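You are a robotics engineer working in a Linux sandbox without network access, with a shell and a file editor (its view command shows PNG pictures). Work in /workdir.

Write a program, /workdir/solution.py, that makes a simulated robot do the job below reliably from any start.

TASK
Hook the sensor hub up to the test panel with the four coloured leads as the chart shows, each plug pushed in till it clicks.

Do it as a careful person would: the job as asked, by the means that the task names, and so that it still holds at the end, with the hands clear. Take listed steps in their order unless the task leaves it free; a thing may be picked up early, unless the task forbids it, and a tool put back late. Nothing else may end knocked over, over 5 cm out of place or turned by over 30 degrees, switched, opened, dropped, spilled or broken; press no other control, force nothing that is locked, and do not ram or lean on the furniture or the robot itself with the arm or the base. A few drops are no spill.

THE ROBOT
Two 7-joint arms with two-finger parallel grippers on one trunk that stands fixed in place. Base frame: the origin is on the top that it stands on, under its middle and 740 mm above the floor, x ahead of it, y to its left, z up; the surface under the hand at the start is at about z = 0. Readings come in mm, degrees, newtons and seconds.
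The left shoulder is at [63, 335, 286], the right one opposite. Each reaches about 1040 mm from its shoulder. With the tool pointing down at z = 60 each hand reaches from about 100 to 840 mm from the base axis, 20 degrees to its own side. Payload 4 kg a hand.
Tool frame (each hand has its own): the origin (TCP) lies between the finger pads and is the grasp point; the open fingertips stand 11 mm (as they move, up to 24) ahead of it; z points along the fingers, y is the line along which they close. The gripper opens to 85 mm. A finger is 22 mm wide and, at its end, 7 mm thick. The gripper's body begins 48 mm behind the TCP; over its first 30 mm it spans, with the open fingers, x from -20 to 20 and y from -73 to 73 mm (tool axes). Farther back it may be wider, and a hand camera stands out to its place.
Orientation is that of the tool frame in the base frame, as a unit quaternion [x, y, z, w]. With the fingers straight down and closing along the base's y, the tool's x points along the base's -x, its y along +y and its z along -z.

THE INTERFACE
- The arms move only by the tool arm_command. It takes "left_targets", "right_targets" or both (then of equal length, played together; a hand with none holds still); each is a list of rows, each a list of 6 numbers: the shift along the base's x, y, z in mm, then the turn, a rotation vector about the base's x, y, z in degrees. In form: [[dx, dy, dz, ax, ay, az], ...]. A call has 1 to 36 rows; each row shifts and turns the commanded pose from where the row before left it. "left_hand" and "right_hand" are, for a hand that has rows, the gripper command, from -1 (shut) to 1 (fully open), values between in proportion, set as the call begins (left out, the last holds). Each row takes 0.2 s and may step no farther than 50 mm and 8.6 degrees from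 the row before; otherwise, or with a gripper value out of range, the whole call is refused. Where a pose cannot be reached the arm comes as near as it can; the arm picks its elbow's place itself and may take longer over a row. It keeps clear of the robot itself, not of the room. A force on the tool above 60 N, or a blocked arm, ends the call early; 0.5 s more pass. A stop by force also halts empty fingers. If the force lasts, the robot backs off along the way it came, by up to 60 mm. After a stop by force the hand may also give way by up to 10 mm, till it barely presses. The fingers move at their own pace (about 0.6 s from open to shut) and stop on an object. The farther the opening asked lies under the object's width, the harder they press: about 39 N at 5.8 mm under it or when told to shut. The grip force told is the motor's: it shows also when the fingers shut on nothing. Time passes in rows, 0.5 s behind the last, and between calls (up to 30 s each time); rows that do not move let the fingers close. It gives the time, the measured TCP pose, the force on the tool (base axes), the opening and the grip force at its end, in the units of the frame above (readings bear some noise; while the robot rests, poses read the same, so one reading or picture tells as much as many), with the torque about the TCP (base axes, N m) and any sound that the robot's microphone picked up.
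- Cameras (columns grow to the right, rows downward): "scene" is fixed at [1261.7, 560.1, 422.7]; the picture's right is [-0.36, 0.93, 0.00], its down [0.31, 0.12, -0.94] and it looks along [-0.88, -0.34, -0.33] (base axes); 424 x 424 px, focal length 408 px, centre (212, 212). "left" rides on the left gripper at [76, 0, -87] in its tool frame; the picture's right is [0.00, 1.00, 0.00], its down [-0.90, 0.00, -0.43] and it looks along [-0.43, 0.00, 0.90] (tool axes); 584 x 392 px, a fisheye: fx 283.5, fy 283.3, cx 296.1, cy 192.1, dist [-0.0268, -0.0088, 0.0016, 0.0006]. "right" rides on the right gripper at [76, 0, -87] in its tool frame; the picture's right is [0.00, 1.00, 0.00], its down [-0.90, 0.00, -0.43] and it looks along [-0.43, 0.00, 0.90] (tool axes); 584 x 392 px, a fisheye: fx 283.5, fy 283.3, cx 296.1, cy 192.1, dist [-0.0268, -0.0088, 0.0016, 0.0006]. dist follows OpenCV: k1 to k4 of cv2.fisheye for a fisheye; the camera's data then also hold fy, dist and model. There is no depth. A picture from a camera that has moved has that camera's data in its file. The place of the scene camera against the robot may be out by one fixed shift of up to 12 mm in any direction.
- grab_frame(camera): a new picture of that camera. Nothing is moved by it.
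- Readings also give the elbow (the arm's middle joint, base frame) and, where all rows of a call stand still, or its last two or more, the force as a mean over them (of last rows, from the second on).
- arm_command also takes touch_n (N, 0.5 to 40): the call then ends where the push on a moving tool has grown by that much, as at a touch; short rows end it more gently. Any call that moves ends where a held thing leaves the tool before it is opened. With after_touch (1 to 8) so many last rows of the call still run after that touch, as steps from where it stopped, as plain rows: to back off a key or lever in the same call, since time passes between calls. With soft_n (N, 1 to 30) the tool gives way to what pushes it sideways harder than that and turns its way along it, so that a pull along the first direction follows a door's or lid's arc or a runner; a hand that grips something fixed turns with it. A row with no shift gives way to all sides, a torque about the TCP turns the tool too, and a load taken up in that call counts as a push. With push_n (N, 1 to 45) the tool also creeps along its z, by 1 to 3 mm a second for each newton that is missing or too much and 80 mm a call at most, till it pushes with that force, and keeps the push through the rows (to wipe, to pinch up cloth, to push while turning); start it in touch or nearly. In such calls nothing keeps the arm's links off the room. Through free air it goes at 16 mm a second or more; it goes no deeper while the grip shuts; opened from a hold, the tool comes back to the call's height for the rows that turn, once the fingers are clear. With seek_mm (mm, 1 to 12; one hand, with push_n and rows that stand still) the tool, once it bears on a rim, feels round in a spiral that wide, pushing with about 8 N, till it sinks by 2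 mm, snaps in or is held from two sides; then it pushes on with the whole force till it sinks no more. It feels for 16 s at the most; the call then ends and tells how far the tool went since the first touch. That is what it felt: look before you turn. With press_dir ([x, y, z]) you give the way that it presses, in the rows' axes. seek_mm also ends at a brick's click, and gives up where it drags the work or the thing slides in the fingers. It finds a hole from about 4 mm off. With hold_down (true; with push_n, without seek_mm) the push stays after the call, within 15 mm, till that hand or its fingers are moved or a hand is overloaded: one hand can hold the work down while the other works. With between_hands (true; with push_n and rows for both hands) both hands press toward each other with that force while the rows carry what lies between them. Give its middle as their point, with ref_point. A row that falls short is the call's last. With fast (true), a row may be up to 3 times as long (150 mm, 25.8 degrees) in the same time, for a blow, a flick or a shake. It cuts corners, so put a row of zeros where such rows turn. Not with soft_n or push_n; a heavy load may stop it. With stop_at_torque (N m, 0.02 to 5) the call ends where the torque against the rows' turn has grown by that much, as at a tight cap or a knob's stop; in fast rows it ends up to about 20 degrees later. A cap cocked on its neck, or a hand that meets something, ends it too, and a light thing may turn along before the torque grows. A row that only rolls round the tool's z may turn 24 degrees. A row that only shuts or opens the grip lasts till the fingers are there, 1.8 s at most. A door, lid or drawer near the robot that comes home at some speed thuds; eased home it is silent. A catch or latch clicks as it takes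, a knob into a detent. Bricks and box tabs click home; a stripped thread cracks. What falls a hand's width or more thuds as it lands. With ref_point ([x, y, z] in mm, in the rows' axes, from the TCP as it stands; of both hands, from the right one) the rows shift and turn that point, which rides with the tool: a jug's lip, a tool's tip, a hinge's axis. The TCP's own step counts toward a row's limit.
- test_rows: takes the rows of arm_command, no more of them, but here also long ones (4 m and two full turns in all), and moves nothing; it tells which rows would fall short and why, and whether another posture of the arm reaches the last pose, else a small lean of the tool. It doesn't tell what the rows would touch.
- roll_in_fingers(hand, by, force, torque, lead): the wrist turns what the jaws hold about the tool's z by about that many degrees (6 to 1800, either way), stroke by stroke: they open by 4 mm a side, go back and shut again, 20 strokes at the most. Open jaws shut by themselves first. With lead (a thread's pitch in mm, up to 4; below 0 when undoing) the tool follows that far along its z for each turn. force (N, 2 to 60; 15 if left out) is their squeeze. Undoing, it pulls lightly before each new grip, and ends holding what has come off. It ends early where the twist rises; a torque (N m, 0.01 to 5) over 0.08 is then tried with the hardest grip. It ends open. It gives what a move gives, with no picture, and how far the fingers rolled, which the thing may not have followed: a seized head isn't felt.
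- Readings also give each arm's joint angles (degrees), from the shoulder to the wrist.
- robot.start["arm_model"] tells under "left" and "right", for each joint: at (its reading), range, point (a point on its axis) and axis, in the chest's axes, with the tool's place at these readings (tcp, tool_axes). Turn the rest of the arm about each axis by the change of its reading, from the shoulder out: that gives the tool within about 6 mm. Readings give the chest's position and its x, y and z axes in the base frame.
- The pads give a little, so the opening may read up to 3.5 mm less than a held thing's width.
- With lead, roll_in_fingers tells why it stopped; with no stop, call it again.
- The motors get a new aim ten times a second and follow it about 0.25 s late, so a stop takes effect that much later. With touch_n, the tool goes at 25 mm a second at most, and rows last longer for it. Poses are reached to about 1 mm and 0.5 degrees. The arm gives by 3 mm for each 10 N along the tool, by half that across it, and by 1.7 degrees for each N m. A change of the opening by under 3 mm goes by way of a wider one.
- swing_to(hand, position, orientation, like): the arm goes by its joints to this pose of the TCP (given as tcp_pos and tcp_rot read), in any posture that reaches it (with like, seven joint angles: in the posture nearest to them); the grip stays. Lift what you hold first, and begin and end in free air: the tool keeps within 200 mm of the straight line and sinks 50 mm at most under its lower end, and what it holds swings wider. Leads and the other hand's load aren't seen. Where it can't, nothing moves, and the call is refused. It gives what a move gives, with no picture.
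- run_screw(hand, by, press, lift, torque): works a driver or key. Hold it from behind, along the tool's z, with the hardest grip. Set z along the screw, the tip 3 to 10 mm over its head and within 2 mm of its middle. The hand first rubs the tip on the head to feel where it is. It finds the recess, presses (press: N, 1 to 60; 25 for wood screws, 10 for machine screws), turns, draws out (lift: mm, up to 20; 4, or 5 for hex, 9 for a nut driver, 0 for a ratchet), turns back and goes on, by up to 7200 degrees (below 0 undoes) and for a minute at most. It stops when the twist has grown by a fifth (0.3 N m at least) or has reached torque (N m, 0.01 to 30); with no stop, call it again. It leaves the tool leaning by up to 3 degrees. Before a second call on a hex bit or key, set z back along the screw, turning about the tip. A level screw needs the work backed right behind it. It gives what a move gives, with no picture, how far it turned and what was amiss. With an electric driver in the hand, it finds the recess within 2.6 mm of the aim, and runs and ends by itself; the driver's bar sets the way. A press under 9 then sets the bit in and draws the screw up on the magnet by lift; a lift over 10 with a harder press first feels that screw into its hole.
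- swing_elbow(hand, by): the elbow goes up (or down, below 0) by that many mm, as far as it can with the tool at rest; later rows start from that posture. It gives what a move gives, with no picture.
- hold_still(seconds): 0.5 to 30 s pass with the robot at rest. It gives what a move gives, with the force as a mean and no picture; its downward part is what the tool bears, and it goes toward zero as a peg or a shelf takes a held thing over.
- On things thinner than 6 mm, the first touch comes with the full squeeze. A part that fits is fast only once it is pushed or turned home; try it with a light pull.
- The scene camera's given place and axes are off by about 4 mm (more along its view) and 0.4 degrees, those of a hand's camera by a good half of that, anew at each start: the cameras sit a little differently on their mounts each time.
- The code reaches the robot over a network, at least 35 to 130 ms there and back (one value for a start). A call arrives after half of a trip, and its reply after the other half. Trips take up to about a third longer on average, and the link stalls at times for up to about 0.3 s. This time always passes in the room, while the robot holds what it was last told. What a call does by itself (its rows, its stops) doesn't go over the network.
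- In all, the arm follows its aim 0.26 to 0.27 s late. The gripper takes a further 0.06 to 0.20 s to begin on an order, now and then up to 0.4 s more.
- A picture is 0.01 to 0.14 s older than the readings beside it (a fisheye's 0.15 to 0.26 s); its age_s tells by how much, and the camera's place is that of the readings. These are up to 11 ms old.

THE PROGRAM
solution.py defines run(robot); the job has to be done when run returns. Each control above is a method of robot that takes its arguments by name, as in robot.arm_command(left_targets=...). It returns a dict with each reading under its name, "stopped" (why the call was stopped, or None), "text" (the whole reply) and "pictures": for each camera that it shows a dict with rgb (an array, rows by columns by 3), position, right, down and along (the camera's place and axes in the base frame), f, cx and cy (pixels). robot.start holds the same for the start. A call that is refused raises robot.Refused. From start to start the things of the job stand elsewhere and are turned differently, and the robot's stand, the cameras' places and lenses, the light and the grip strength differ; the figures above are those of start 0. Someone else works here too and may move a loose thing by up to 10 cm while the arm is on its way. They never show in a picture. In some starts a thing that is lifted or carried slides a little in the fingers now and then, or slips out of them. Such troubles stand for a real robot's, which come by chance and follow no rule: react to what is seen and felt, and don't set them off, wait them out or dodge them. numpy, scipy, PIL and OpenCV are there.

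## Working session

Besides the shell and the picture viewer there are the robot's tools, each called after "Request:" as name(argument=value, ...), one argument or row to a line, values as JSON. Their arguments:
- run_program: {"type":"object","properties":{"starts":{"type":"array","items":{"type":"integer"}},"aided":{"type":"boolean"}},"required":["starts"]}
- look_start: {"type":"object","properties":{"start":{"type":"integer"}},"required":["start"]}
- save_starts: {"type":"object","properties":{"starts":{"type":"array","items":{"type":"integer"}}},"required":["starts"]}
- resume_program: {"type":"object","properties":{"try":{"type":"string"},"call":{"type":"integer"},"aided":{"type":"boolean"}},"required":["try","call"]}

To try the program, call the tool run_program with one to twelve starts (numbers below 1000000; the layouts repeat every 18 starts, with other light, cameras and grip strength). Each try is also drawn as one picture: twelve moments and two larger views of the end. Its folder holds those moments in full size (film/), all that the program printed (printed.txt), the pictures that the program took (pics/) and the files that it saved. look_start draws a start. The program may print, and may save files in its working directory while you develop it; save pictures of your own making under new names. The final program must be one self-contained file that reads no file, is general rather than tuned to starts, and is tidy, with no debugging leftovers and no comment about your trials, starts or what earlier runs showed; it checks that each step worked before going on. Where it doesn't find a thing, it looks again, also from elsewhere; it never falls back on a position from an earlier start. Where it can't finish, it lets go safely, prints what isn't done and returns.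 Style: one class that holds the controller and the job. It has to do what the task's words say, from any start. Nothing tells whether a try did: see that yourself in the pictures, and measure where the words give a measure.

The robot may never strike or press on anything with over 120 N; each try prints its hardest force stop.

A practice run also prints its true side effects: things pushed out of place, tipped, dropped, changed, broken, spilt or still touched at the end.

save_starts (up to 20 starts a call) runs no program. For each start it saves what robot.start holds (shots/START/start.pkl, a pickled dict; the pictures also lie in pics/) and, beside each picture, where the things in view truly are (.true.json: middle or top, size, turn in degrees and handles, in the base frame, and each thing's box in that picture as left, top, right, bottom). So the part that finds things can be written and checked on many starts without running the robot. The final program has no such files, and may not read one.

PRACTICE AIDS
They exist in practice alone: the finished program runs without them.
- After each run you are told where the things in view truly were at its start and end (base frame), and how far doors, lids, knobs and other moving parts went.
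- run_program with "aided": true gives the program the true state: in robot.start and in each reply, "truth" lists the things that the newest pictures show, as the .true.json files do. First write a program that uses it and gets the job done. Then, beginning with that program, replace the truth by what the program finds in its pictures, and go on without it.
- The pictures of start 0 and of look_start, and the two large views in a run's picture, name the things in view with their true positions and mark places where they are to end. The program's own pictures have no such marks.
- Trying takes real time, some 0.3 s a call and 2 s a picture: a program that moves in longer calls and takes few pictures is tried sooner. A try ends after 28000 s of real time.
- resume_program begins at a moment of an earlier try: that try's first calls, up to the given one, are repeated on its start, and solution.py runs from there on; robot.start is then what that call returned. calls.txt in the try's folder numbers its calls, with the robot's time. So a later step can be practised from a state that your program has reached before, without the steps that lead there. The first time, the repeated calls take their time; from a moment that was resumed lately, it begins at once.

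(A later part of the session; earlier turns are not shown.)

```bash
cd /workdir && ls && ls src dev && cat src/00_head.py src/10_motion.py
```

```text
__pycache__
dev
pics
runs
shots
solution.py
src
start0
v
dev:
build.sh
col.py
explib.py
fake.py
geo.py
holds.py
lay.py
m.py
meas.py
mont.py
pk.py
t2.py
t_cal.py
t_coarse.py
t_hold.py
t_plan.py
tail.py
truths.py

src:
00_head.py
10_motion.py
20_camera.py
30_boxes.py
40_chart.py
50_leads.py
60_plan.py
70_work.py
90_run.py
"""Hook the sensor hub up to the test panel with the four coloured leads, as the chart shows.

Units are mm, degrees and newtons, in the base frame. A hand's pose is the array
[x, y, z, heading, pitch, roll]: with pitch and roll at zero the fingers point straight down and
the tool's -x, along which a held plug points, has that heading. Headings are not wrapped, so they
also tell how far the wrist is wound.
"""
import itertools

import cv2
import numpy as np
from scipy import ndimage, optimize, sparse
from scipy.sparse import csgraph
from scipy.spatial import cKDTree
from scipy.spatial.transform import Rotation

HANDS = ("left", "right")
UP = np.array([0.0, 0.0, 1.0])
HUES = {"yellow": (39, 72), "orange": (8, 38), "green": (85, 165), "purple": (250, 320)}
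PANEL_HUE = (180, 232)
BOX_NAMES = ("hub", "panel")

# The boxes: each has a row of four sockets in its face, with a label over each.
BOX_LENGTH, BOX_DEPTH, BOX_HEIGHT = 192.0, 64.0, 88.0
SOCKET_Z, SOCKET_OFFSETS = 52.0, 45.0 * np.array([-1.5, -0.5, 0.5, 1.5])
RING_RADIUS, HOLE_RADIUS, RING_HEIGHT = 10.5, 6.0, 1.0
LABEL_RISE, LABEL_SIZE = 24.5, (18.0, 16.0)
CHART_HEIGHT, CHART_LEAN, CHART_MIDDLE = 265.0, 30.0, 190.0

# A plug, along its axis from where the coloured body meets the collar.
PLUG_RADIUS, CABLE_RADIUS = 8.0, 2.5
PLUG_STATIONS = np.array([-42.0, -35.1, -35.0, -27.0, -20.5, 0.0])
PLUG_RADII = np.array([2.5, 2.5, 3.6, 4.4, 8.0, 8.0])
COLLAR_END, NOSE_END, LEAD_LENGTH = 15.5, 26.0, 560.0

# The arm and its hand.
WRIST_BACK, UPPER_ARM, FOREARM = 310.0, 421.0, 314.0
FINGER_TIP, FINGER_WIDTH, FINGER_THICKNESS = 23.5, 22.0, 7.0
FINGER_OUTLINE = np.array([(9.3, 8.4, 0), (9.3, 8.4, -24.5), (9.3, 2.9, -24.5), (9.3, 2.9, 10.3), (9.3, 0, 10.3),
                           (-9.7, 0, 10.3), (-9.7, 0, -24.5)])
CAMERA_PLACE = np.array([76.0, 0.0, -87.0])
CAMERA_AXES = np.array([[0.0, 1.0, 0.0], [-0.903, 0.0, -0.43], [-0.43, 0.0, 0.903]])
FULL_OPENING, GRASP_OPENING = 85.0, 28.0
HIGH, CLEAR, CARRY, HOVER = 335.0, 130.0, 92.0, 80.0     # heights of the TCP
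ON_TABLE, OVER_CABLES = 1.0, 6.0                         # heights of the fingertips at a grasp

# What the steps may cost before the leads are looked at anew, and before one is pulled to a better place.
CHEAP, DEAR = 4.0, 9.0
MOST_STEPS = 45
TRACE_STEP = 15.0


def unit(heading):
    """Level unit vector(s) with that heading."""
    angle = np.radians(heading)
    return np.stack([np.cos(angle), np.sin(angle), np.zeros_like(angle)], -1)


def heading_of(vector):
    return np.degrees(np.arctan2(vector[..., 1], vector[..., 0]))


def nearest_turn(angle, to=0.0):
    """The angle, plus the whole turns that bring it nearest to another."""
    return to + (angle - to + 180.0) % 360.0 - 180.0


def length(vector):
    return np.linalg.norm(vector, axis=-1)


def at_level(pose, z):
    """The pose, raised or lowered to that height."""
    return np.r_[pose[:2], z, pose[3:]]


def tool_axes(pose):
    """Matrix whose columns are the tool's axes at the pose(s)."""
    angles = np.asarray(pose, float)[..., 3:] * [1, -1, 1]
    turn = Rotation.from_euler("ZYX", angles.reshape(-1, 3), degrees=True).as_matrix()
    return (turn * [-1, 1, -1]).reshape(angles.shape[:-1] + (3, 3))


def project(picture, points):
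    """Pixels at which a picture shows the points."""
    local = (np.asarray(points, float) - picture["position"]) @ picture["axes"].T
    off = np.hypot(local[..., 0], local[..., 1]) + 1e-9
    if picture.get("model") == "fisheye":
        angle = np.arctan2(off, local[..., 2])
        scale = angle * np.polyval([*picture["dist"][::-1], 1.0], angle ** 2) / off
    else:
        scale = 1.0 / np.maximum(local[..., 2], 1e-3)
    focal = [picture["f"], picture.get("fy", picture["f"])]
    return local[..., :2] * scale[..., None] * focal + [picture["cx"], picture["cy"]]


def rays(picture, pixels):
    """Unit directions in which a hand camera sees the pixels."""
    flat = (np.asarray(pixels, float) - [picture["cx"], picture["cy"]]) / [picture["f"], picture["fy"]]
    bent = length(flat)[..., None] + 1e-9
    angle = bent
    for _ in range(6):
        angle = bent / np.polyval([*picture["dist"][::-1], 1.0], np.minimum(angle, 1.4) ** 2)
    return np.concatenate([np.sin(angle) * flat / bent, np.cos(angle)], -1) @ picture["axes"]


def at_height(picture, pixels, z):
    """Points at height z that lie behind the pixels."""
    way = rays(picture, pixels)
    return picture["position"] + way * (z - picture["position"][2]) / np.minimum(way[..., 2:], -1e-3)


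def sample(picture, layer, points, outside=0.0):
    """Values that a layer of the picture has at the points."""
    pixels = project(picture, points)
    values = ndimage.map_coordinates(layer, [pixels[..., 1].ravel(), pixels[..., 0].ravel()], order=1, cval=outside)
    return values.reshape(pixels.shape[:-1])


def sheet(middle, right, down, width, height, step):
    """Grid of points on a rectangle, rows by columns by 3."""
    across = np.arange(-(width // (2 * step)), width // (2 * step) + 1) * step
    along = np.arange(-(height // (2 * step)), height // (2 * step) + 1) * step
    return middle + across[None, :, None] * right + along[:, None, None] * down


def gap_to_block(points, low, high):
    """Distance from an axis-aligned block, below zero inside it."""
    out = np.maximum(np.subtract(low, points), np.subtract(points, high))
    return length(np.maximum(out, 0)) + np.minimum(out.max(-1), 0)


def gap_to_rod(points, start, end, radius):
    """Distance from a rod with round ends."""
    axis = np.subtract(end, start)
    share = np.clip((points - start) @ axis / (axis @ axis), 0, 1)
    return length(points - start - share[..., None] * axis) - radius


def gap_to_post(points, foot, radius, height):
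    """Distance from an upright cylinder."""
    side, top = length(points[..., :2] - foot[:2]) - radius, points[..., 2] - height
    return np.hypot(np.maximum(side, 0), np.maximum(top, 0)) + np.minimum(np.maximum(side, top), 0)


class HookUp:
    """The controller and the job."""

    def __init__(self, robot):
        self.robot = robot
        self.now = robot.start
        chest = np.array(self.now["chest position"], float)
        self.shoulder, self.wrist_sense = {}, {}
        for hand in HANDS:
            model = self.now["arm_model"][hand]
            self.shoulder[hand] = chest + [*model["point"][0][:2], 0.0]
            self.wrist_sense[hand] = -np.sign(np.dot(model["axis"][6], model["tool_axes"][2]))
        self.opening = dict.fromkeys(HANDS, FULL_OPENING)
        self.camera_shifts = {hand: [] for hand in HANDS}
        self.boxes = []        # middle of the socket row, and the heading in which a plug goes in
        self.sockets = []      # box, place in its row, the colour it takes, and whether that is in
        self.leads = {}        # per colour: its loose plugs and the points of its cable
        self.failures = []     # the steps that came to nothing since the last plug went in
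        self.hold = dict.fromkeys(HANDS)    # a held plug's x, z and tilt in the tool frame

    # ---------------------------------------------------------------- the arms

    def pose(self, hand):
        """The measured pose, its heading wound as far as the last joint is."""
        axes = Rotation.from_quat(self.now[hand + "_tcp_rot"]).as_matrix()
        angles = Rotation.from_matrix(axes * [-1, 1, -1]).as_euler("ZYX", degrees=True) * [1, -1, 1]
        pose = np.r_[self.now[hand + "_tcp_pos"], angles]
        wound = 180.0 + self.wrist_sense[hand] * self.now[hand + "_joint angles"][6]
        pose[3] = nearest_turn(pose[3], heading_of(self.wrist(hand, pose)) + wound)
        return pose

    def wrist(self, hand, poses):
        """Where the wrist is at the pose(s), from the shoulder."""
        return poses[..., :3] - WRIST_BACK * tool_axes(poses)[..., 2] - self.shoulder[hand]

    def reach_margin(self, hand, poses, elbow_share=0.6):
        """How far the pose(s) lie within what the arm's length and its wrist allow with the elbow up."""
        wrist, axes = self.wrist(hand, poses), tool_axes(poses)
        span, bearing = length(wrist), heading_of(wrist)
        bend = np.arccos(np.clip((FOREARM ** 2 + span ** 2 - UPPER_ARM ** 2) / (2 * FOREARM * span), -1, 1))
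        slope = (np.arcsin(wrist[..., 2] / span) - bend)[..., None]
        forearm = np.cos(slope) * unit(bearing) + np.sin(slope) * UP
        under = np.sin(slope) * unit(bearing) - np.cos(slope) * UP
        hinge = np.cross(forearm, axes[..., 2])
        wound = nearest_turn(np.degrees(np.arctan2(-(hinge * axes[..., 0]).sum(-1), (hinge * axes[..., 1]).sum(-1))),
                             poses[..., 3] - bearing)
        elbow_help = np.degrees(np.arctan(elbow_share * np.tan(np.minimum(bend, 1.3))))
        return np.min([UPPER_ARM + FOREARM - 15 - span, length(wrist[..., :2]) - 265, 2 * (140 - abs(bearing)),
                       2 * (170 + elbow_help - abs(wound - 180)), 300 * ((under * axes[..., 2]).sum(-1) - 0.12),
                       300 * ((forearm * axes[..., 2]).sum(-1) + 0.36)], 0)

    def windings(self, hand, pose):
        """The pose with each winding of the wrist that the arm can take up, the nearest first."""
        middle = nearest_turn(pose[3], heading_of(self.wrist(hand, pose)) + 180)
        poses = [np.r_[pose[:3], middle + turn, pose[4:]] for turn in (0, -360, 360)]
        present = self.pose(hand)[3]
        return sorted((p for p in poses if self.reach_margin(hand, p) > 0), key=lambda p: abs(p[3] - present))

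    @staticmethod
    def hand_balls(opening):
        """Balls [x, y, z, radius] in the tool frame that cover the hand."""
        pad, knuckle = opening / 2, 52.0 + 0.25 * min(opening, 50.0)
        tip = FINGER_TIP - max(opening - 30.0, 0.0) ** 2 / 240
        half = [(pad + 3.5, tip - 3.5, 3.5), (pad + 5, tip - 15, 5), (pad + 7, tip - 30, 6)]
        balls = [(x, side * y, z, r) for y, z, r in half for x in (-7.5, 7.5) for side in (-1, 1)]
        link = np.linspace((pad + 21, tip - 49.5), (knuckle, -69), 5)
        balls += [(x, side * y, z, 8) for y, z in link for x in (-9, 9) for side in (-1, 1)]
        balls += [(0, 0, -55, 22), (0, 0, -90, 40), (0, -35, -80, 22), (0, 35, -80, 22), (-45, 0, -85, 24),
                  (-45, 0, -110, 24), (82, 0, -98, 25), (45, -22, -160, 32), (45, 22, -160, 32)]
        balls += [(0, 0, z, 46) for z in range(-130, -311, -45)]
        return np.array(balls, float)

    @staticmethod
    def in_tool(hold):
        """A held plug's point and axis in the tool frame."""
        tilt = np.radians(hold[2])
        return np.array([hold[0], 0.0, hold[1]]), np.array([-np.cos(tilt), 0.0, np.sin(tilt)])

    def box_frame(self, box, points):
        """Points as (to the right, out of the face, height), seen from before the box."""
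        offset = points - box["middle"] * [1, 1, 0]
        return offset @ np.array([unit(box["heading"] - 90), -unit(box["heading"]), UP]).T

    def gap_to_fixtures(self, points):
        """Distance from the boxes and from the robot's trunk and arm bases."""
        origin = np.zeros(3)
        gaps = [gap_to_post(points, origin, 51, 88), gap_to_block(points, (-112, -32, 86), (82, 32, 125)),
                gap_to_rod(points, np.array([0.0, 0, 110]), (-190, 0, 810), 18)]
        for foot in self.shoulder.values():
            gaps += [gap_to_post(points, foot, 52, 200), gap_to_rod(points, foot - 30 * UP, foot + 10 * UP, 90)]
        for box in self.boxes:
            gaps.append(gap_to_block(self.box_frame(box, points), (-BOX_LENGTH / 2, -BOX_DEPTH, -50),
                                     (BOX_LENGTH / 2, RING_HEIGHT, BOX_HEIGHT)))
        return np.min(gaps, 0)

    def gap_to_chart(self, points):
        """Distance from the room behind the boxes, anywhere in which the chart may stand."""
        if not self.boxes:
            return points[..., 2] - CHART_HEIGHT
        right, out, height = np.moveaxis(self.box_frame(self.bench(), points), -1, 0)
        return np.max([out + 70 + 0.3 * height, height - CHART_HEIGHT - 10, abs(right) - 420], 0)

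    def bench(self):
        """The boxes taken as one."""
        return {"middle": np.mean([box["middle"] for box in self.boxes], 0),
                "heading": float(heading_of(sum(unit(box["heading"]) for box in self.boxes)))}

    def clearance(self, hand, poses, opening=None, other_arm=True):
        """Least distance of the hand at each pose from all that stands on the table."""
        balls = self.hand_balls(self.opening[hand] if opening is None else opening)
        if self.hold[hand] is not None:
            point, axis = self.in_tool(self.hold[hand])
            balls = np.r_[balls, [[*(point + along * axis), PLUG_RADIUS] for along in (-20, 0, NOSE_END - PLUG_RADIUS)]]
        points = poses[..., None, :3] + balls[:, :3] @ np.swapaxes(tool_axes(poses), -1, -2)
        gaps = [self.gap_to_fixtures(points), self.gap_to_chart(points)]
        for socket in self.sockets:
            if socket["filled"]:
                mouth, way = self.mouth(socket)
                gaps.append(gap_to_rod(points, mouth, mouth - 50 * way, PLUG_RADIUS))
        if other_arm:
            other = HANDS[hand == "left"]
            pose = self.pose(other)
            joints = [self.shoulder[other], np.array(self.now[other + "_elbow"]),
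                      self.shoulder[other] + self.wrist(other, pose), pose[:3]]
            gaps += [gap_to_rod(points, a, b, r) for a, b, r in zip(joints, joints[1:], (60, 60, 100))]
        return (np.min(gaps, 0) - balls[:, 3]).min(-1)

    def mouth(self, socket):
        """The middle of a socket's ring, and the way in."""
        box = self.boxes[socket["box"]]
        way = unit(box["heading"])
        return box["middle"] + SOCKET_OFFSETS[socket["place"]] * unit(box["heading"] - 90) - RING_HEIGHT * way, way

    @staticmethod
    def between(waypoints, stride=40.0, turn=8.0):
        """Poses along the waypoints, a row apart, with short rows at each leg's ends."""
        poses = [waypoints[0]]
        for start, end in zip(waypoints, waypoints[1:]):
            rows = max(length(end[:3] - start[:3]) / stride, abs(end[3:] - start[3:]).sum() / turn)
            if rows > 1e-3:
                shares = np.ones(int(np.ceil(rows)))
                if rows > 1:
                    shares = np.r_[0.4, shares, 0.4]
                poses += list(start + np.outer(np.cumsum(shares) / shares.sum(), end - start))
        return np.array(poses)

    @staticmethod
    def rows_along(poses):
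        turns = Rotation.from_matrix(tool_axes(poses))
        return np.c_[np.diff(poses[:, :3], axis=0), (turns[1:] * turns[:-1].inv()).as_rotvec(degrees=True)].tolist()

    def command(self, hand, rows, opening=None, **options):
        if opening is not None:
            self.opening[hand] = opening
            options[hand + "_hand"] = 2 * opening / FULL_OPENING - 1
        self.now = self.robot.arm_command(**{hand + "_targets": rows}, **options)
        return self.now

    def grip(self, hand, opening):
        """Set the fingers, and tell the opening that they come to."""
        return self.command(hand, [[0.0] * 6] * 3, opening)[hand + "_opening"]

    def move(self, hand, *waypoints, stride=40.0, opening=None, **options):
        """Go straight from waypoint to waypoint; false if the arm was stopped."""
        poses = self.between([self.pose(hand), *waypoints], stride)
        rows = self.rows_along(poses) if len(poses) > 1 else []
        for first in range(0, len(rows), 36):
            if self.command(hand, rows[first:first + 36], opening, **options)["stopped"]:
                return False
        return True

    def arrived(self, hand, pose, tolerance=8.0):
        off = self.pose(hand) - pose
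        return length(off[:3]) < tolerance and abs(off[3:]).max() < tolerance / 2

    def can_follow(self, hand, waypoints):
        """Ask the robot whether the arm gets along the waypoints from where it is."""
        poses = [self.pose(hand)]
        for end in waypoints:
            count = int(abs(end[3] - poses[-1][3]) // 90) + 1
            poses += list(np.linspace(poses[-1], end, count + 1)[1:])
        try:
            reply = self.robot.test_rows(**{hand + "_targets": self.rows_along(np.array(poses))})
        except self.robot.Refused:
            return False
        return hand + " hand would fall short" not in reply

    def route(self, hand, goal, start=None, lowest=CLEAR, opening=None):
        """Waypoints of a clear way to the goal: up, across (round the shoulder if need be) and down."""
        start = self.pose(hand) if start is None else start
        top, foot = max(start[2], goal[2], lowest), self.shoulder[hand] * [1, 1, 0]
        if length(goal[:2] - start[:2]) < 15 and abs(goal[3] - start[3]) < 15:
            top = max(start[2], goal[2])
        ends = np.array([start, goal])
        bearings, radii = heading_of(ends[:, :3] - foot), length(ends[:, :2] - foot[:2])
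        needed = min(15.0, self.clearance(hand, ends, opening).min() - 2)
        slack = min(0.0, self.reach_margin(hand, start) - 2)
        for height in [top] + [h for h in (170.0, 240.0, HIGH, HIGH + 50) if h > top]:
            for legs, bulge in ((1, 0), (4, 0), (4, 80), (4, -80), (4, 160)):
                shares = np.linspace(0, 1, legs + 1)
                across = np.linspace(start, goal, legs + 1)
                radius = np.interp(shares, (0, 1), radii) + bulge * np.sin(np.pi * shares)
                across[:, :3] = foot + radius[:, None] * unit(np.interp(shares, (0, 1), bearings))
                across[:, 2] = height
                for waypoints in ([*across[1:-1], goal], [*across[:-1], goal], [*across[1:], goal], [*across, goal]):
                    poses = self.between([start, *waypoints], 20.0)
                    away = np.minimum(length(poses[:, :2] - start[:2]), length(poses[:, :2] - goal[:2])) > 15
                    if (poses[away, 2] >= min(lowest, height) - 1).all() and self.reach_margin(hand, poses).min() > slack \
                            and self.clearance(hand, poses, opening).min() > needed:
                        return waypoints
        return None

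    def travel(self, hand, goal, opening=None):
        """Take the empty hand to the goal, with the other one out of the way."""
        self.park(HANDS[hand == "left"])
        return self.follow_route(hand, goal, opening)

    def follow_route(self, hand, goal, opening=None, lowest=CLEAR):
        waypoints = self.route(hand, goal, lowest=lowest, opening=opening)
        if waypoints is None or not self.can_follow(hand, waypoints):
            return False
        return self.move(hand, *waypoints, opening=opening) and self.arrived(hand, goal)

    def parking_place(self, hand):
        return self.shoulder[hand] * [1, 1, 0] + 400 * unit(70.0 * np.sign(self.shoulder[hand][1])) + (HIGH + 25) * UP

    def parked(self, hand):
        return length(self.now[hand + "_tcp_pos"] - self.parking_place(hand)) < 30

    def park(self, hand):
        """Take a hand up and out to its own side."""
        if self.parked(hand):
            return True
        present, goal = self.pose(hand), np.r_[self.parking_place(hand), 0, 0, 0]
        goal[3] = heading_of(self.wrist(hand, goal)) + np.clip(present[3] - heading_of(self.wrist(hand, present)), 30, 330)
        return self.follow_route(hand, goal)
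```

```bash
cd /workdir && cat src/20_camera.py src/30_boxes.py src/40_chart.py
```

```text
    # ---------------------------------------------------------------- pictures

    @staticmethod
    def develop(picture):
        """A picture with square axes, the colour cast taken out, and the layers used to find things."""
        picture = dict(picture, position=np.array(picture["position"], float), cx=picture["cx"] - 0.5, cy=picture["cy"] - 0.5)
        left, _, right = np.linalg.svd(np.array([picture["right"], picture["down"], picture["along"]], float))
        picture["axes"] = left @ right
        rgb = picture["rgb"].astype(np.float32) / 255
        top, low = rgb.max(-1), rgb.min(-1)
        plain = (top > 0.25) & (top < 0.97) & (top - low < 0.38 * top)
        grey = np.median(rgb[plain] / rgb[plain].mean(-1, keepdims=True), 0) if plain.any() else 1.0
        rgb = (rgb / grey).astype(np.float32)
        picture["grey"] = rgb.mean(-1)
        picture["chroma"] = rgb.max(-1) - rgb.min(-1)
        picture["hue"], picture["saturation"], _ = cv2.split(cv2.cvtColor(cv2.GaussianBlur(rgb, (0, 0), 0.6), cv2.COLOR_RGB2HSV))
        return picture

    @staticmethod
    def coloured(picture, hues, saturation=0.3, chroma=0.1):
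        return ((picture["hue"] > hues[0]) & (picture["hue"] < hues[1]) & (picture["saturation"] > saturation)
                & (picture["chroma"] > chroma))

    def camera_shift(self, hand, picture):
        """How far the camera sits off its given place, from where the picture shows the open fingers' edges."""
        shade, pose = np.log(picture["grey"] + 0.03), self.pose(hand)
        corners = FINGER_OUTLINE + [0, self.now[hand + "_opening"] / 2, 0]
        edges = np.array([np.linspace(a, b, 12)[1:-1] for a, b in zip(corners, corners[1:])])
        edges = pose[:3] + np.array([edges * [1, -1, 1], edges[:, ::-1]]) @ tool_axes(pose).T
        ways = np.gradient(project(picture, edges), axis=-2)
        brighter = ways[..., ::-1] * [1, -1] / length(ways)[..., None]

        def contrast(shifts):
            pixels = project(picture, edges - (shifts @ picture["axes"])[..., None, None, None, :])
            beside = [ndimage.map_coordinates(shade, np.moveaxis(pixels + side * brighter, -1, 0)[::-1], order=1)
                      for side in (0.8, -0.8)]
            return np.tanh((beside[0] - beside[1]) / 0.6).mean((-1, -2, -3))

        best = np.zeros(3)
        for step, count in (((0.8, 0.8, 1.4), 8), (0.3, 3), (0.08, 3)):
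            shifts = best + np.array(list(itertools.product(range(-count, count + 1), repeat=3))) * step
            best = shifts[contrast(shifts).argmax()]
        return best

    def from_hand(self, hand, picture):
        """A hand camera's picture, with the camera's true place."""
        picture, shifts = self.develop(picture), self.camera_shifts[hand]
        if self.now[hand + "_opening"] > FULL_OPENING - 1 and len(shifts) < 3:
            shifts.append(self.camera_shift(hand, picture))
        if shifts:
            picture["position"] += np.median(shifts, 0) @ picture["axes"]
        return picture

    def photograph(self, hand):
        """A picture from the hand's camera, once the arm is at rest."""
        self.now = self.robot.hold_still(seconds=0.5)
        return self.from_hand(hand, self.robot.grab_frame(camera=hand)["pictures"][hand])

    def viewpoints(self, points, facing, places, hands=HANDS):
        """Hands and poses that put a camera at one of the places with the points in view, the best first."""
        sight = points[None] - places[:, None]
        distance = length(sight)
        lines = points[None, :, None] - sight[:, :, None] * np.linspace(0.08, 0.9, 22)[:, None]
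        sharpness = np.maximum(-sight @ facing / distance, 0) ** 0.5 / distance * (self.gap_to_fixtures(lines).min(-1) > 0)
        options = []
        for hand in hands:
            present = self.pose(hand)
            for heading, pitch in itertools.product(np.arange(0.0, 360.0, 15.0), (0.0, 20.0, 35.0)):
                poses = np.c_[places, np.tile([heading, pitch, 0], (len(places), 1))]
                axes = tool_axes(poses[0])
                poses[:, :3] -= axes @ CAMERA_PLACE
                poses[:, 3] = nearest_turn(heading, heading_of(self.wrist(hand, poses)) + 180)
                local = sight @ axes @ CAMERA_AXES.T
                off_axis = np.arctan2(length(local[..., :2]), local[..., 2])
                row = off_axis * local[..., 1] / (length(local[..., :2]) + 1e-9)
                seen = (off_axis < 0.95) & (row > -0.62) & (row < 0.08) & (sharpness > 0)
                effort = (length(poses[:, :3] - present[:3]) / 4000 + abs(poses[:, 3] - present[3]) / 1200
                          + pitch / 300 + 0.25 * self.parked(hand))
                worth = np.log(np.where(seen, sharpness, 1e-8)).mean(1) - effort
                usable = self.reach_margin(hand, poses, elbow_share=0.0) > 20
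                options += [(w, hand, pose) for w, pose in zip(worth[usable], poses[usable])]
        for _, hand, pose in sorted(options, key=lambda option: -option[0])[:300]:
            if self.clearance(hand, pose, FULL_OPENING, other_arm=False) > 25:
                yield hand, pose

    def views(self, points, facing, places, count=3, skip=0):
        """Pictures of the points, each from another of the places, for as long as more are asked for."""
        used = []
        for hand, pose in self.viewpoints(points, facing, places):
            if len(used) >= skip + count + 4 or count == 0:
                return
            if all(length(pose[:3] - earlier[:3]) > 50 for earlier in used):
                used.append(pose)
                if len(used) > skip and self.travel(hand, pose, FULL_OPENING):
                    count -= 1
                    yield self.photograph(hand)

    @staticmethod
    def lattice(box, rights, outs, heights):
        """Points before a box, by their places to the right, out of its face and over the table."""
        grid = np.array(list(itertools.product(rights, outs, heights)), float)
        return box["middle"] * [1, 1, 0] + grid @ np.array([unit(box["heading"] - 90), -unit(box["heading"]), UP])

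    # ---------------------------------------------------------------- the boxes

    def spot_panel(self, pictures):
        """Middle and long direction of the footprint that is blue in all the pictures, or None."""
        step = 4.0
        ground = sheet(np.array([400.0, 0, 0]), unit(0.0), unit(90.0), 1200, 1800, step)
        votes, counts = np.zeros(ground.shape[:2]), np.zeros(ground.shape[:2])
        for picture in pictures:
            blue = cv2.morphologyEx(self.coloured(picture, PANEL_HUE, 0.19, 0.04).astype(np.uint8), cv2.MORPH_OPEN, np.ones((3, 3)))
            layer = np.where(picture["grey"] < 0.13, np.nan, 0.0).astype(np.float32)
            for outline in cv2.findContours(blue, cv2.RETR_EXTERNAL, cv2.CHAIN_APPROX_SIMPLE)[0]:
                cv2.fillConvexPoly(layer, cv2.convexHull(outline), 1.0)
            for z in (8.0, 44.0, 80.0):
                seen = sample(picture, layer, ground + z * UP, np.nan)
                votes += np.nan_to_num(seen)
                counts += np.isfinite(seen)
        evidence = ((votes - 3 * (counts - votes)) / (3 * len(pictures))).astype(np.float32)
        offsets = sheet(np.zeros(3), unit(0.0), unit(90.0), 220, 220, step)
        best = (0.25, None)
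        for heading in np.arange(0.0, 180.0, 3.0):
            inside = (abs(offsets @ unit(heading)) < BOX_LENGTH / 2 + 4) & (abs(offsets @ unit(heading + 90)) < BOX_DEPTH / 2 + 4)
            fit = cv2.filter2D(evidence, -1, (inside / inside.sum()).astype(np.float32))
            if fit.max() > best[0]:
                best = (fit.max(), (ground[np.unravel_index(fit.argmax(), fit.shape)], heading))
        return best[1]

    @staticmethod
    def face_pattern(right, up):
        """How bright a box's face is, by the distance from the middle of the nearest socket."""
        def within(distance):
            return np.clip(0.5 - distance / 1.5, 0, 1)
        radius = np.hypot(right, up)
        label = within(abs(right) - LABEL_SIZE[0] / 2) * within(abs(up - LABEL_RISE) - LABEL_SIZE[1] / 2)
        sign = within(abs(right) - 4) * within(abs(up - LABEL_RISE) - 5.5)
        return (label - 0.45 * sign + 0.5 * within(radius - RING_RADIUS) * within(HOLE_RADIUS - radius)).astype(np.float32)

    def face_match(self, picture, box, spread=0.0):
        """How well the picture shows a face at the box's place, for each shift along it of up to spread."""
        step, rise = 1.5, 10.0
        flat = sheet(rise * UP, unit(0.0), -UP, 180, 51, step)
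        right = flat[..., 0] - SOCKET_OFFSETS[abs(flat[..., :1] - SOCKET_OFFSETS).argmin(-1)]
        points = sheet(box["middle"] + rise * UP, unit(box["heading"] - 90), -UP, 180 + 2 * spread, 51, step)
        fit = cv2.matchTemplate(sample(picture, picture["grey"], points), self.face_pattern(right, flat[..., 2]),
                                cv2.TM_CCOEFF_NORMED)[0]
        return (np.arange(len(fit)) - (len(fit) - 1) / 2) * step, fit

    @staticmethod
    def shifted(box, right, out, turn):
        return {"middle": box["middle"] + right * unit(box["heading"] - 90) - out * unit(box["heading"]),
                "heading": box["heading"] + turn}

    def find_face(self, picture, guess, rights, out, turn):
        """The best-fitting face within those ranges of the guess, and how well it fits."""
        best = (-1.0, guess)
        for right in np.arange(rights[0] + 30, rights[1], 60.0):
            for change in itertools.product(np.arange(-out, out + 1, 3.0), np.arange(-turn, turn + 1, 3.0)):
                box = self.shifted(guess, right, *change)
                shifts, fit = self.face_match(picture, box, 33.0)
                if fit.max() > best[0]:
                    best = (fit.max(), self.shifted(box, shifts[fit.argmax()], 0, 0))
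        result = optimize.minimize(lambda x: -self.face_match(picture, self.shifted(best[1], *x))[1][0], np.zeros(3),
                                   method="Nelder-Mead", options={"initial_simplex": np.r_[[np.zeros(3)], np.eye(3)], "xatol": 0.03})
        return -result.fun, self.shifted(best[1], *result.x)

    def locate_boxes(self):
        """Find the blue panel from above, then its face and the hub's beside it."""
        scene = self.develop(self.now["pictures"]["scene"])
        pictures = [scene] + [self.from_hand(hand, self.now["pictures"][hand]) for hand in HANDS]
        footprint = self.spot_panel(pictures)
        for place in ((400, 250), (400, -250), (620, 350), (620, -350), (250, 0)):
            if footprint is None:
                places = np.array([(*place, HIGH + 100.0)])
                pictures += self.views(places * [1, 1, 0], UP, places, 1)
                footprint = self.spot_panel([scene, pictures[-1]])
        if footprint is None:
            raise RuntimeError("the test panel is nowhere to be seen")
        middle, along = footprint
        for heading in sorted((along - 90, along + 90), key=lambda h: (scene["position"] - middle) @ unit(h)):
            guess = {"middle": middle - BOX_DEPTH / 2 * unit(heading) + SOCKET_Z * UP, "heading": heading}
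            places = self.lattice(guess, range(-240, 241, 60), (220, 270, 320), (410,))
            for picture in self.views(self.lattice(guess, range(-330, 331, 110), (3,), (65,)), -unit(heading), places):
                fit, panel = self.find_face(picture, guess, (-60, 60), 27, 9)
                hubs = [self.find_face(picture, panel, rights, 36, 9) for rights in ((-350, -170), (170, 350))]
                hub_fit, hub = max(hubs, key=lambda found: found[0])
                print(f"faces fit by {fit:.2f} and {hub_fit:.2f}")
                if min(fit, hub_fit) > 0.55:
                    self.boxes = [hub, panel]
                    return
        raise RuntimeError("the sockets are nowhere to be seen")

    def survey_box(self, index, skip):
        """Measure a box from close by; gives the signs on its labels."""
        box = self.boxes[index]
        places = self.lattice(box, range(-100, 101, 25), (130, 155, 180), (150, 180, 210))
        for picture in self.views(self.lattice(box, (-85, 0, 85), (3,), (40, 88)), -unit(box["heading"]), places, 3, skip):
            fit, found = self.find_face(picture, box, (-30, 30), 12, 3)
            print(f"box {index}: {found['middle'].round(1)}, heading {found['heading']:.1f}, fit {fit:.2f}")
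            if fit > 0.8:
                self.boxes[index] = found
                right = unit(found["heading"] - 90)
                return [sample(picture, picture["grey"], sheet(found["middle"] + offset * right + LABEL_RISE * UP, right, -UP, 15, 14, 0.25))
                        for offset in SOCKET_OFFSETS]
        raise RuntimeError("a box's sockets can't be made out")

    # ---------------------------------------------------------------- the chart

    def read_chart(self, picture, labels):
        """Per socket, the colour of the chart's line that ends at the sign on its label; None if unsure."""
        bench, step = self.bench(), 0.7
        rising = np.sin(np.radians(CHART_LEAN)) * unit(bench["heading"]) + np.cos(np.radians(CHART_LEAN)) * UP
        points = sheet(self.lattice(bench, (0,), (-CHART_MIDDLE,), (120,))[0], unit(bench["heading"] - 90), -rising, 900, 440, step)
        grey = sample(picture, picture["grey"], points)
        signs = [(label, scale) for label in labels for scale in np.geomspace(1.6, 3.4, 12)]
        signs = [cv2.resize(label, None, fx=0.25 * scale / step, fy=0.25 * scale / step) for label, scale in signs]
        colours, fits = [], []
        for colour in HUES:
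            painted = sample(picture, self.lead_pixels(picture, colour).astype(np.float32), points) > 0.5
            patches, count = ndimage.label(painted)
            lines = []
            for patch in range(1, count + 1):
                pixels = np.argwhere(patches == patch)[:, ::-1]
                if len(pixels) * step ** 2 > 600:
                    middle = pixels.mean(0)
                    _, spread, (along, _) = np.linalg.svd(pixels - middle, full_matrices=False)
                    extent, width = spread * np.sqrt(12 / len(pixels))
                    if extent > 12 * width and len(pixels) > 0.8 * extent * width:
                        lines.append((len(pixels), middle, along * extent))
            if not lines:
                return None
            _, middle, span = max(lines, key=lambda line: line[0])
            for end in (middle - 0.615 * span, middle + 0.615 * span):
                window = cv2.getRectSubPix(grey, (int(68 / step),) * 2, tuple(end))
                fit = [cv2.matchTemplate(window, sign, cv2.TM_CCOEFF_NORMED).max() for sign in signs]
                fits.append(np.reshape(fit, (len(labels), -1)).max(1))
                colours.append(colour)
        fits = np.array(fits)
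        sockets, ends = optimize.linear_sum_assignment(-fits.T)
        chart = [colours[end] for end in ends]
        sure = (fits[ends, sockets] > np.maximum(0.65, fits[ends].max(1) - 0.02)).all()
        return chart if sure and len(set(chart[:4])) == len(set(chart[4:])) == 4 else None

    def learn_job(self):
        """Measure the sockets and read off which lead goes into each."""
        self.locate_boxes()
        for attempt in range(2):
            labels = [label for index in range(2) for label in self.survey_box(index, attempt)]
            bench = self.bench()
            corners = np.r_[self.lattice(bench, (-280, 0, 280), (45 - CHART_MIDDLE,), (45,)),
                            self.lattice(bench, (-280, 0, 280), (-50 - CHART_MIDDLE,), (210,))]
            places = self.lattice(bench, range(-160, 161, 40), (20, 70, 120, 170), (290, 340, 390))
            for picture in self.views(corners, 0.5 * UP - 0.87 * unit(bench["heading"]), places, 3, attempt):
                chart = self.read_chart(picture, labels)
                if chart:
                    self.sockets = [{"box": k // 4, "place": k % 4, "colour": colour, "filled": False}
                                    for k, colour in enumerate(chart)]
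                    print("from the left, the hub takes", *chart[:4], "and the panel", *chart[4:])
                    return
        raise RuntimeError("the chart can't be read")
```

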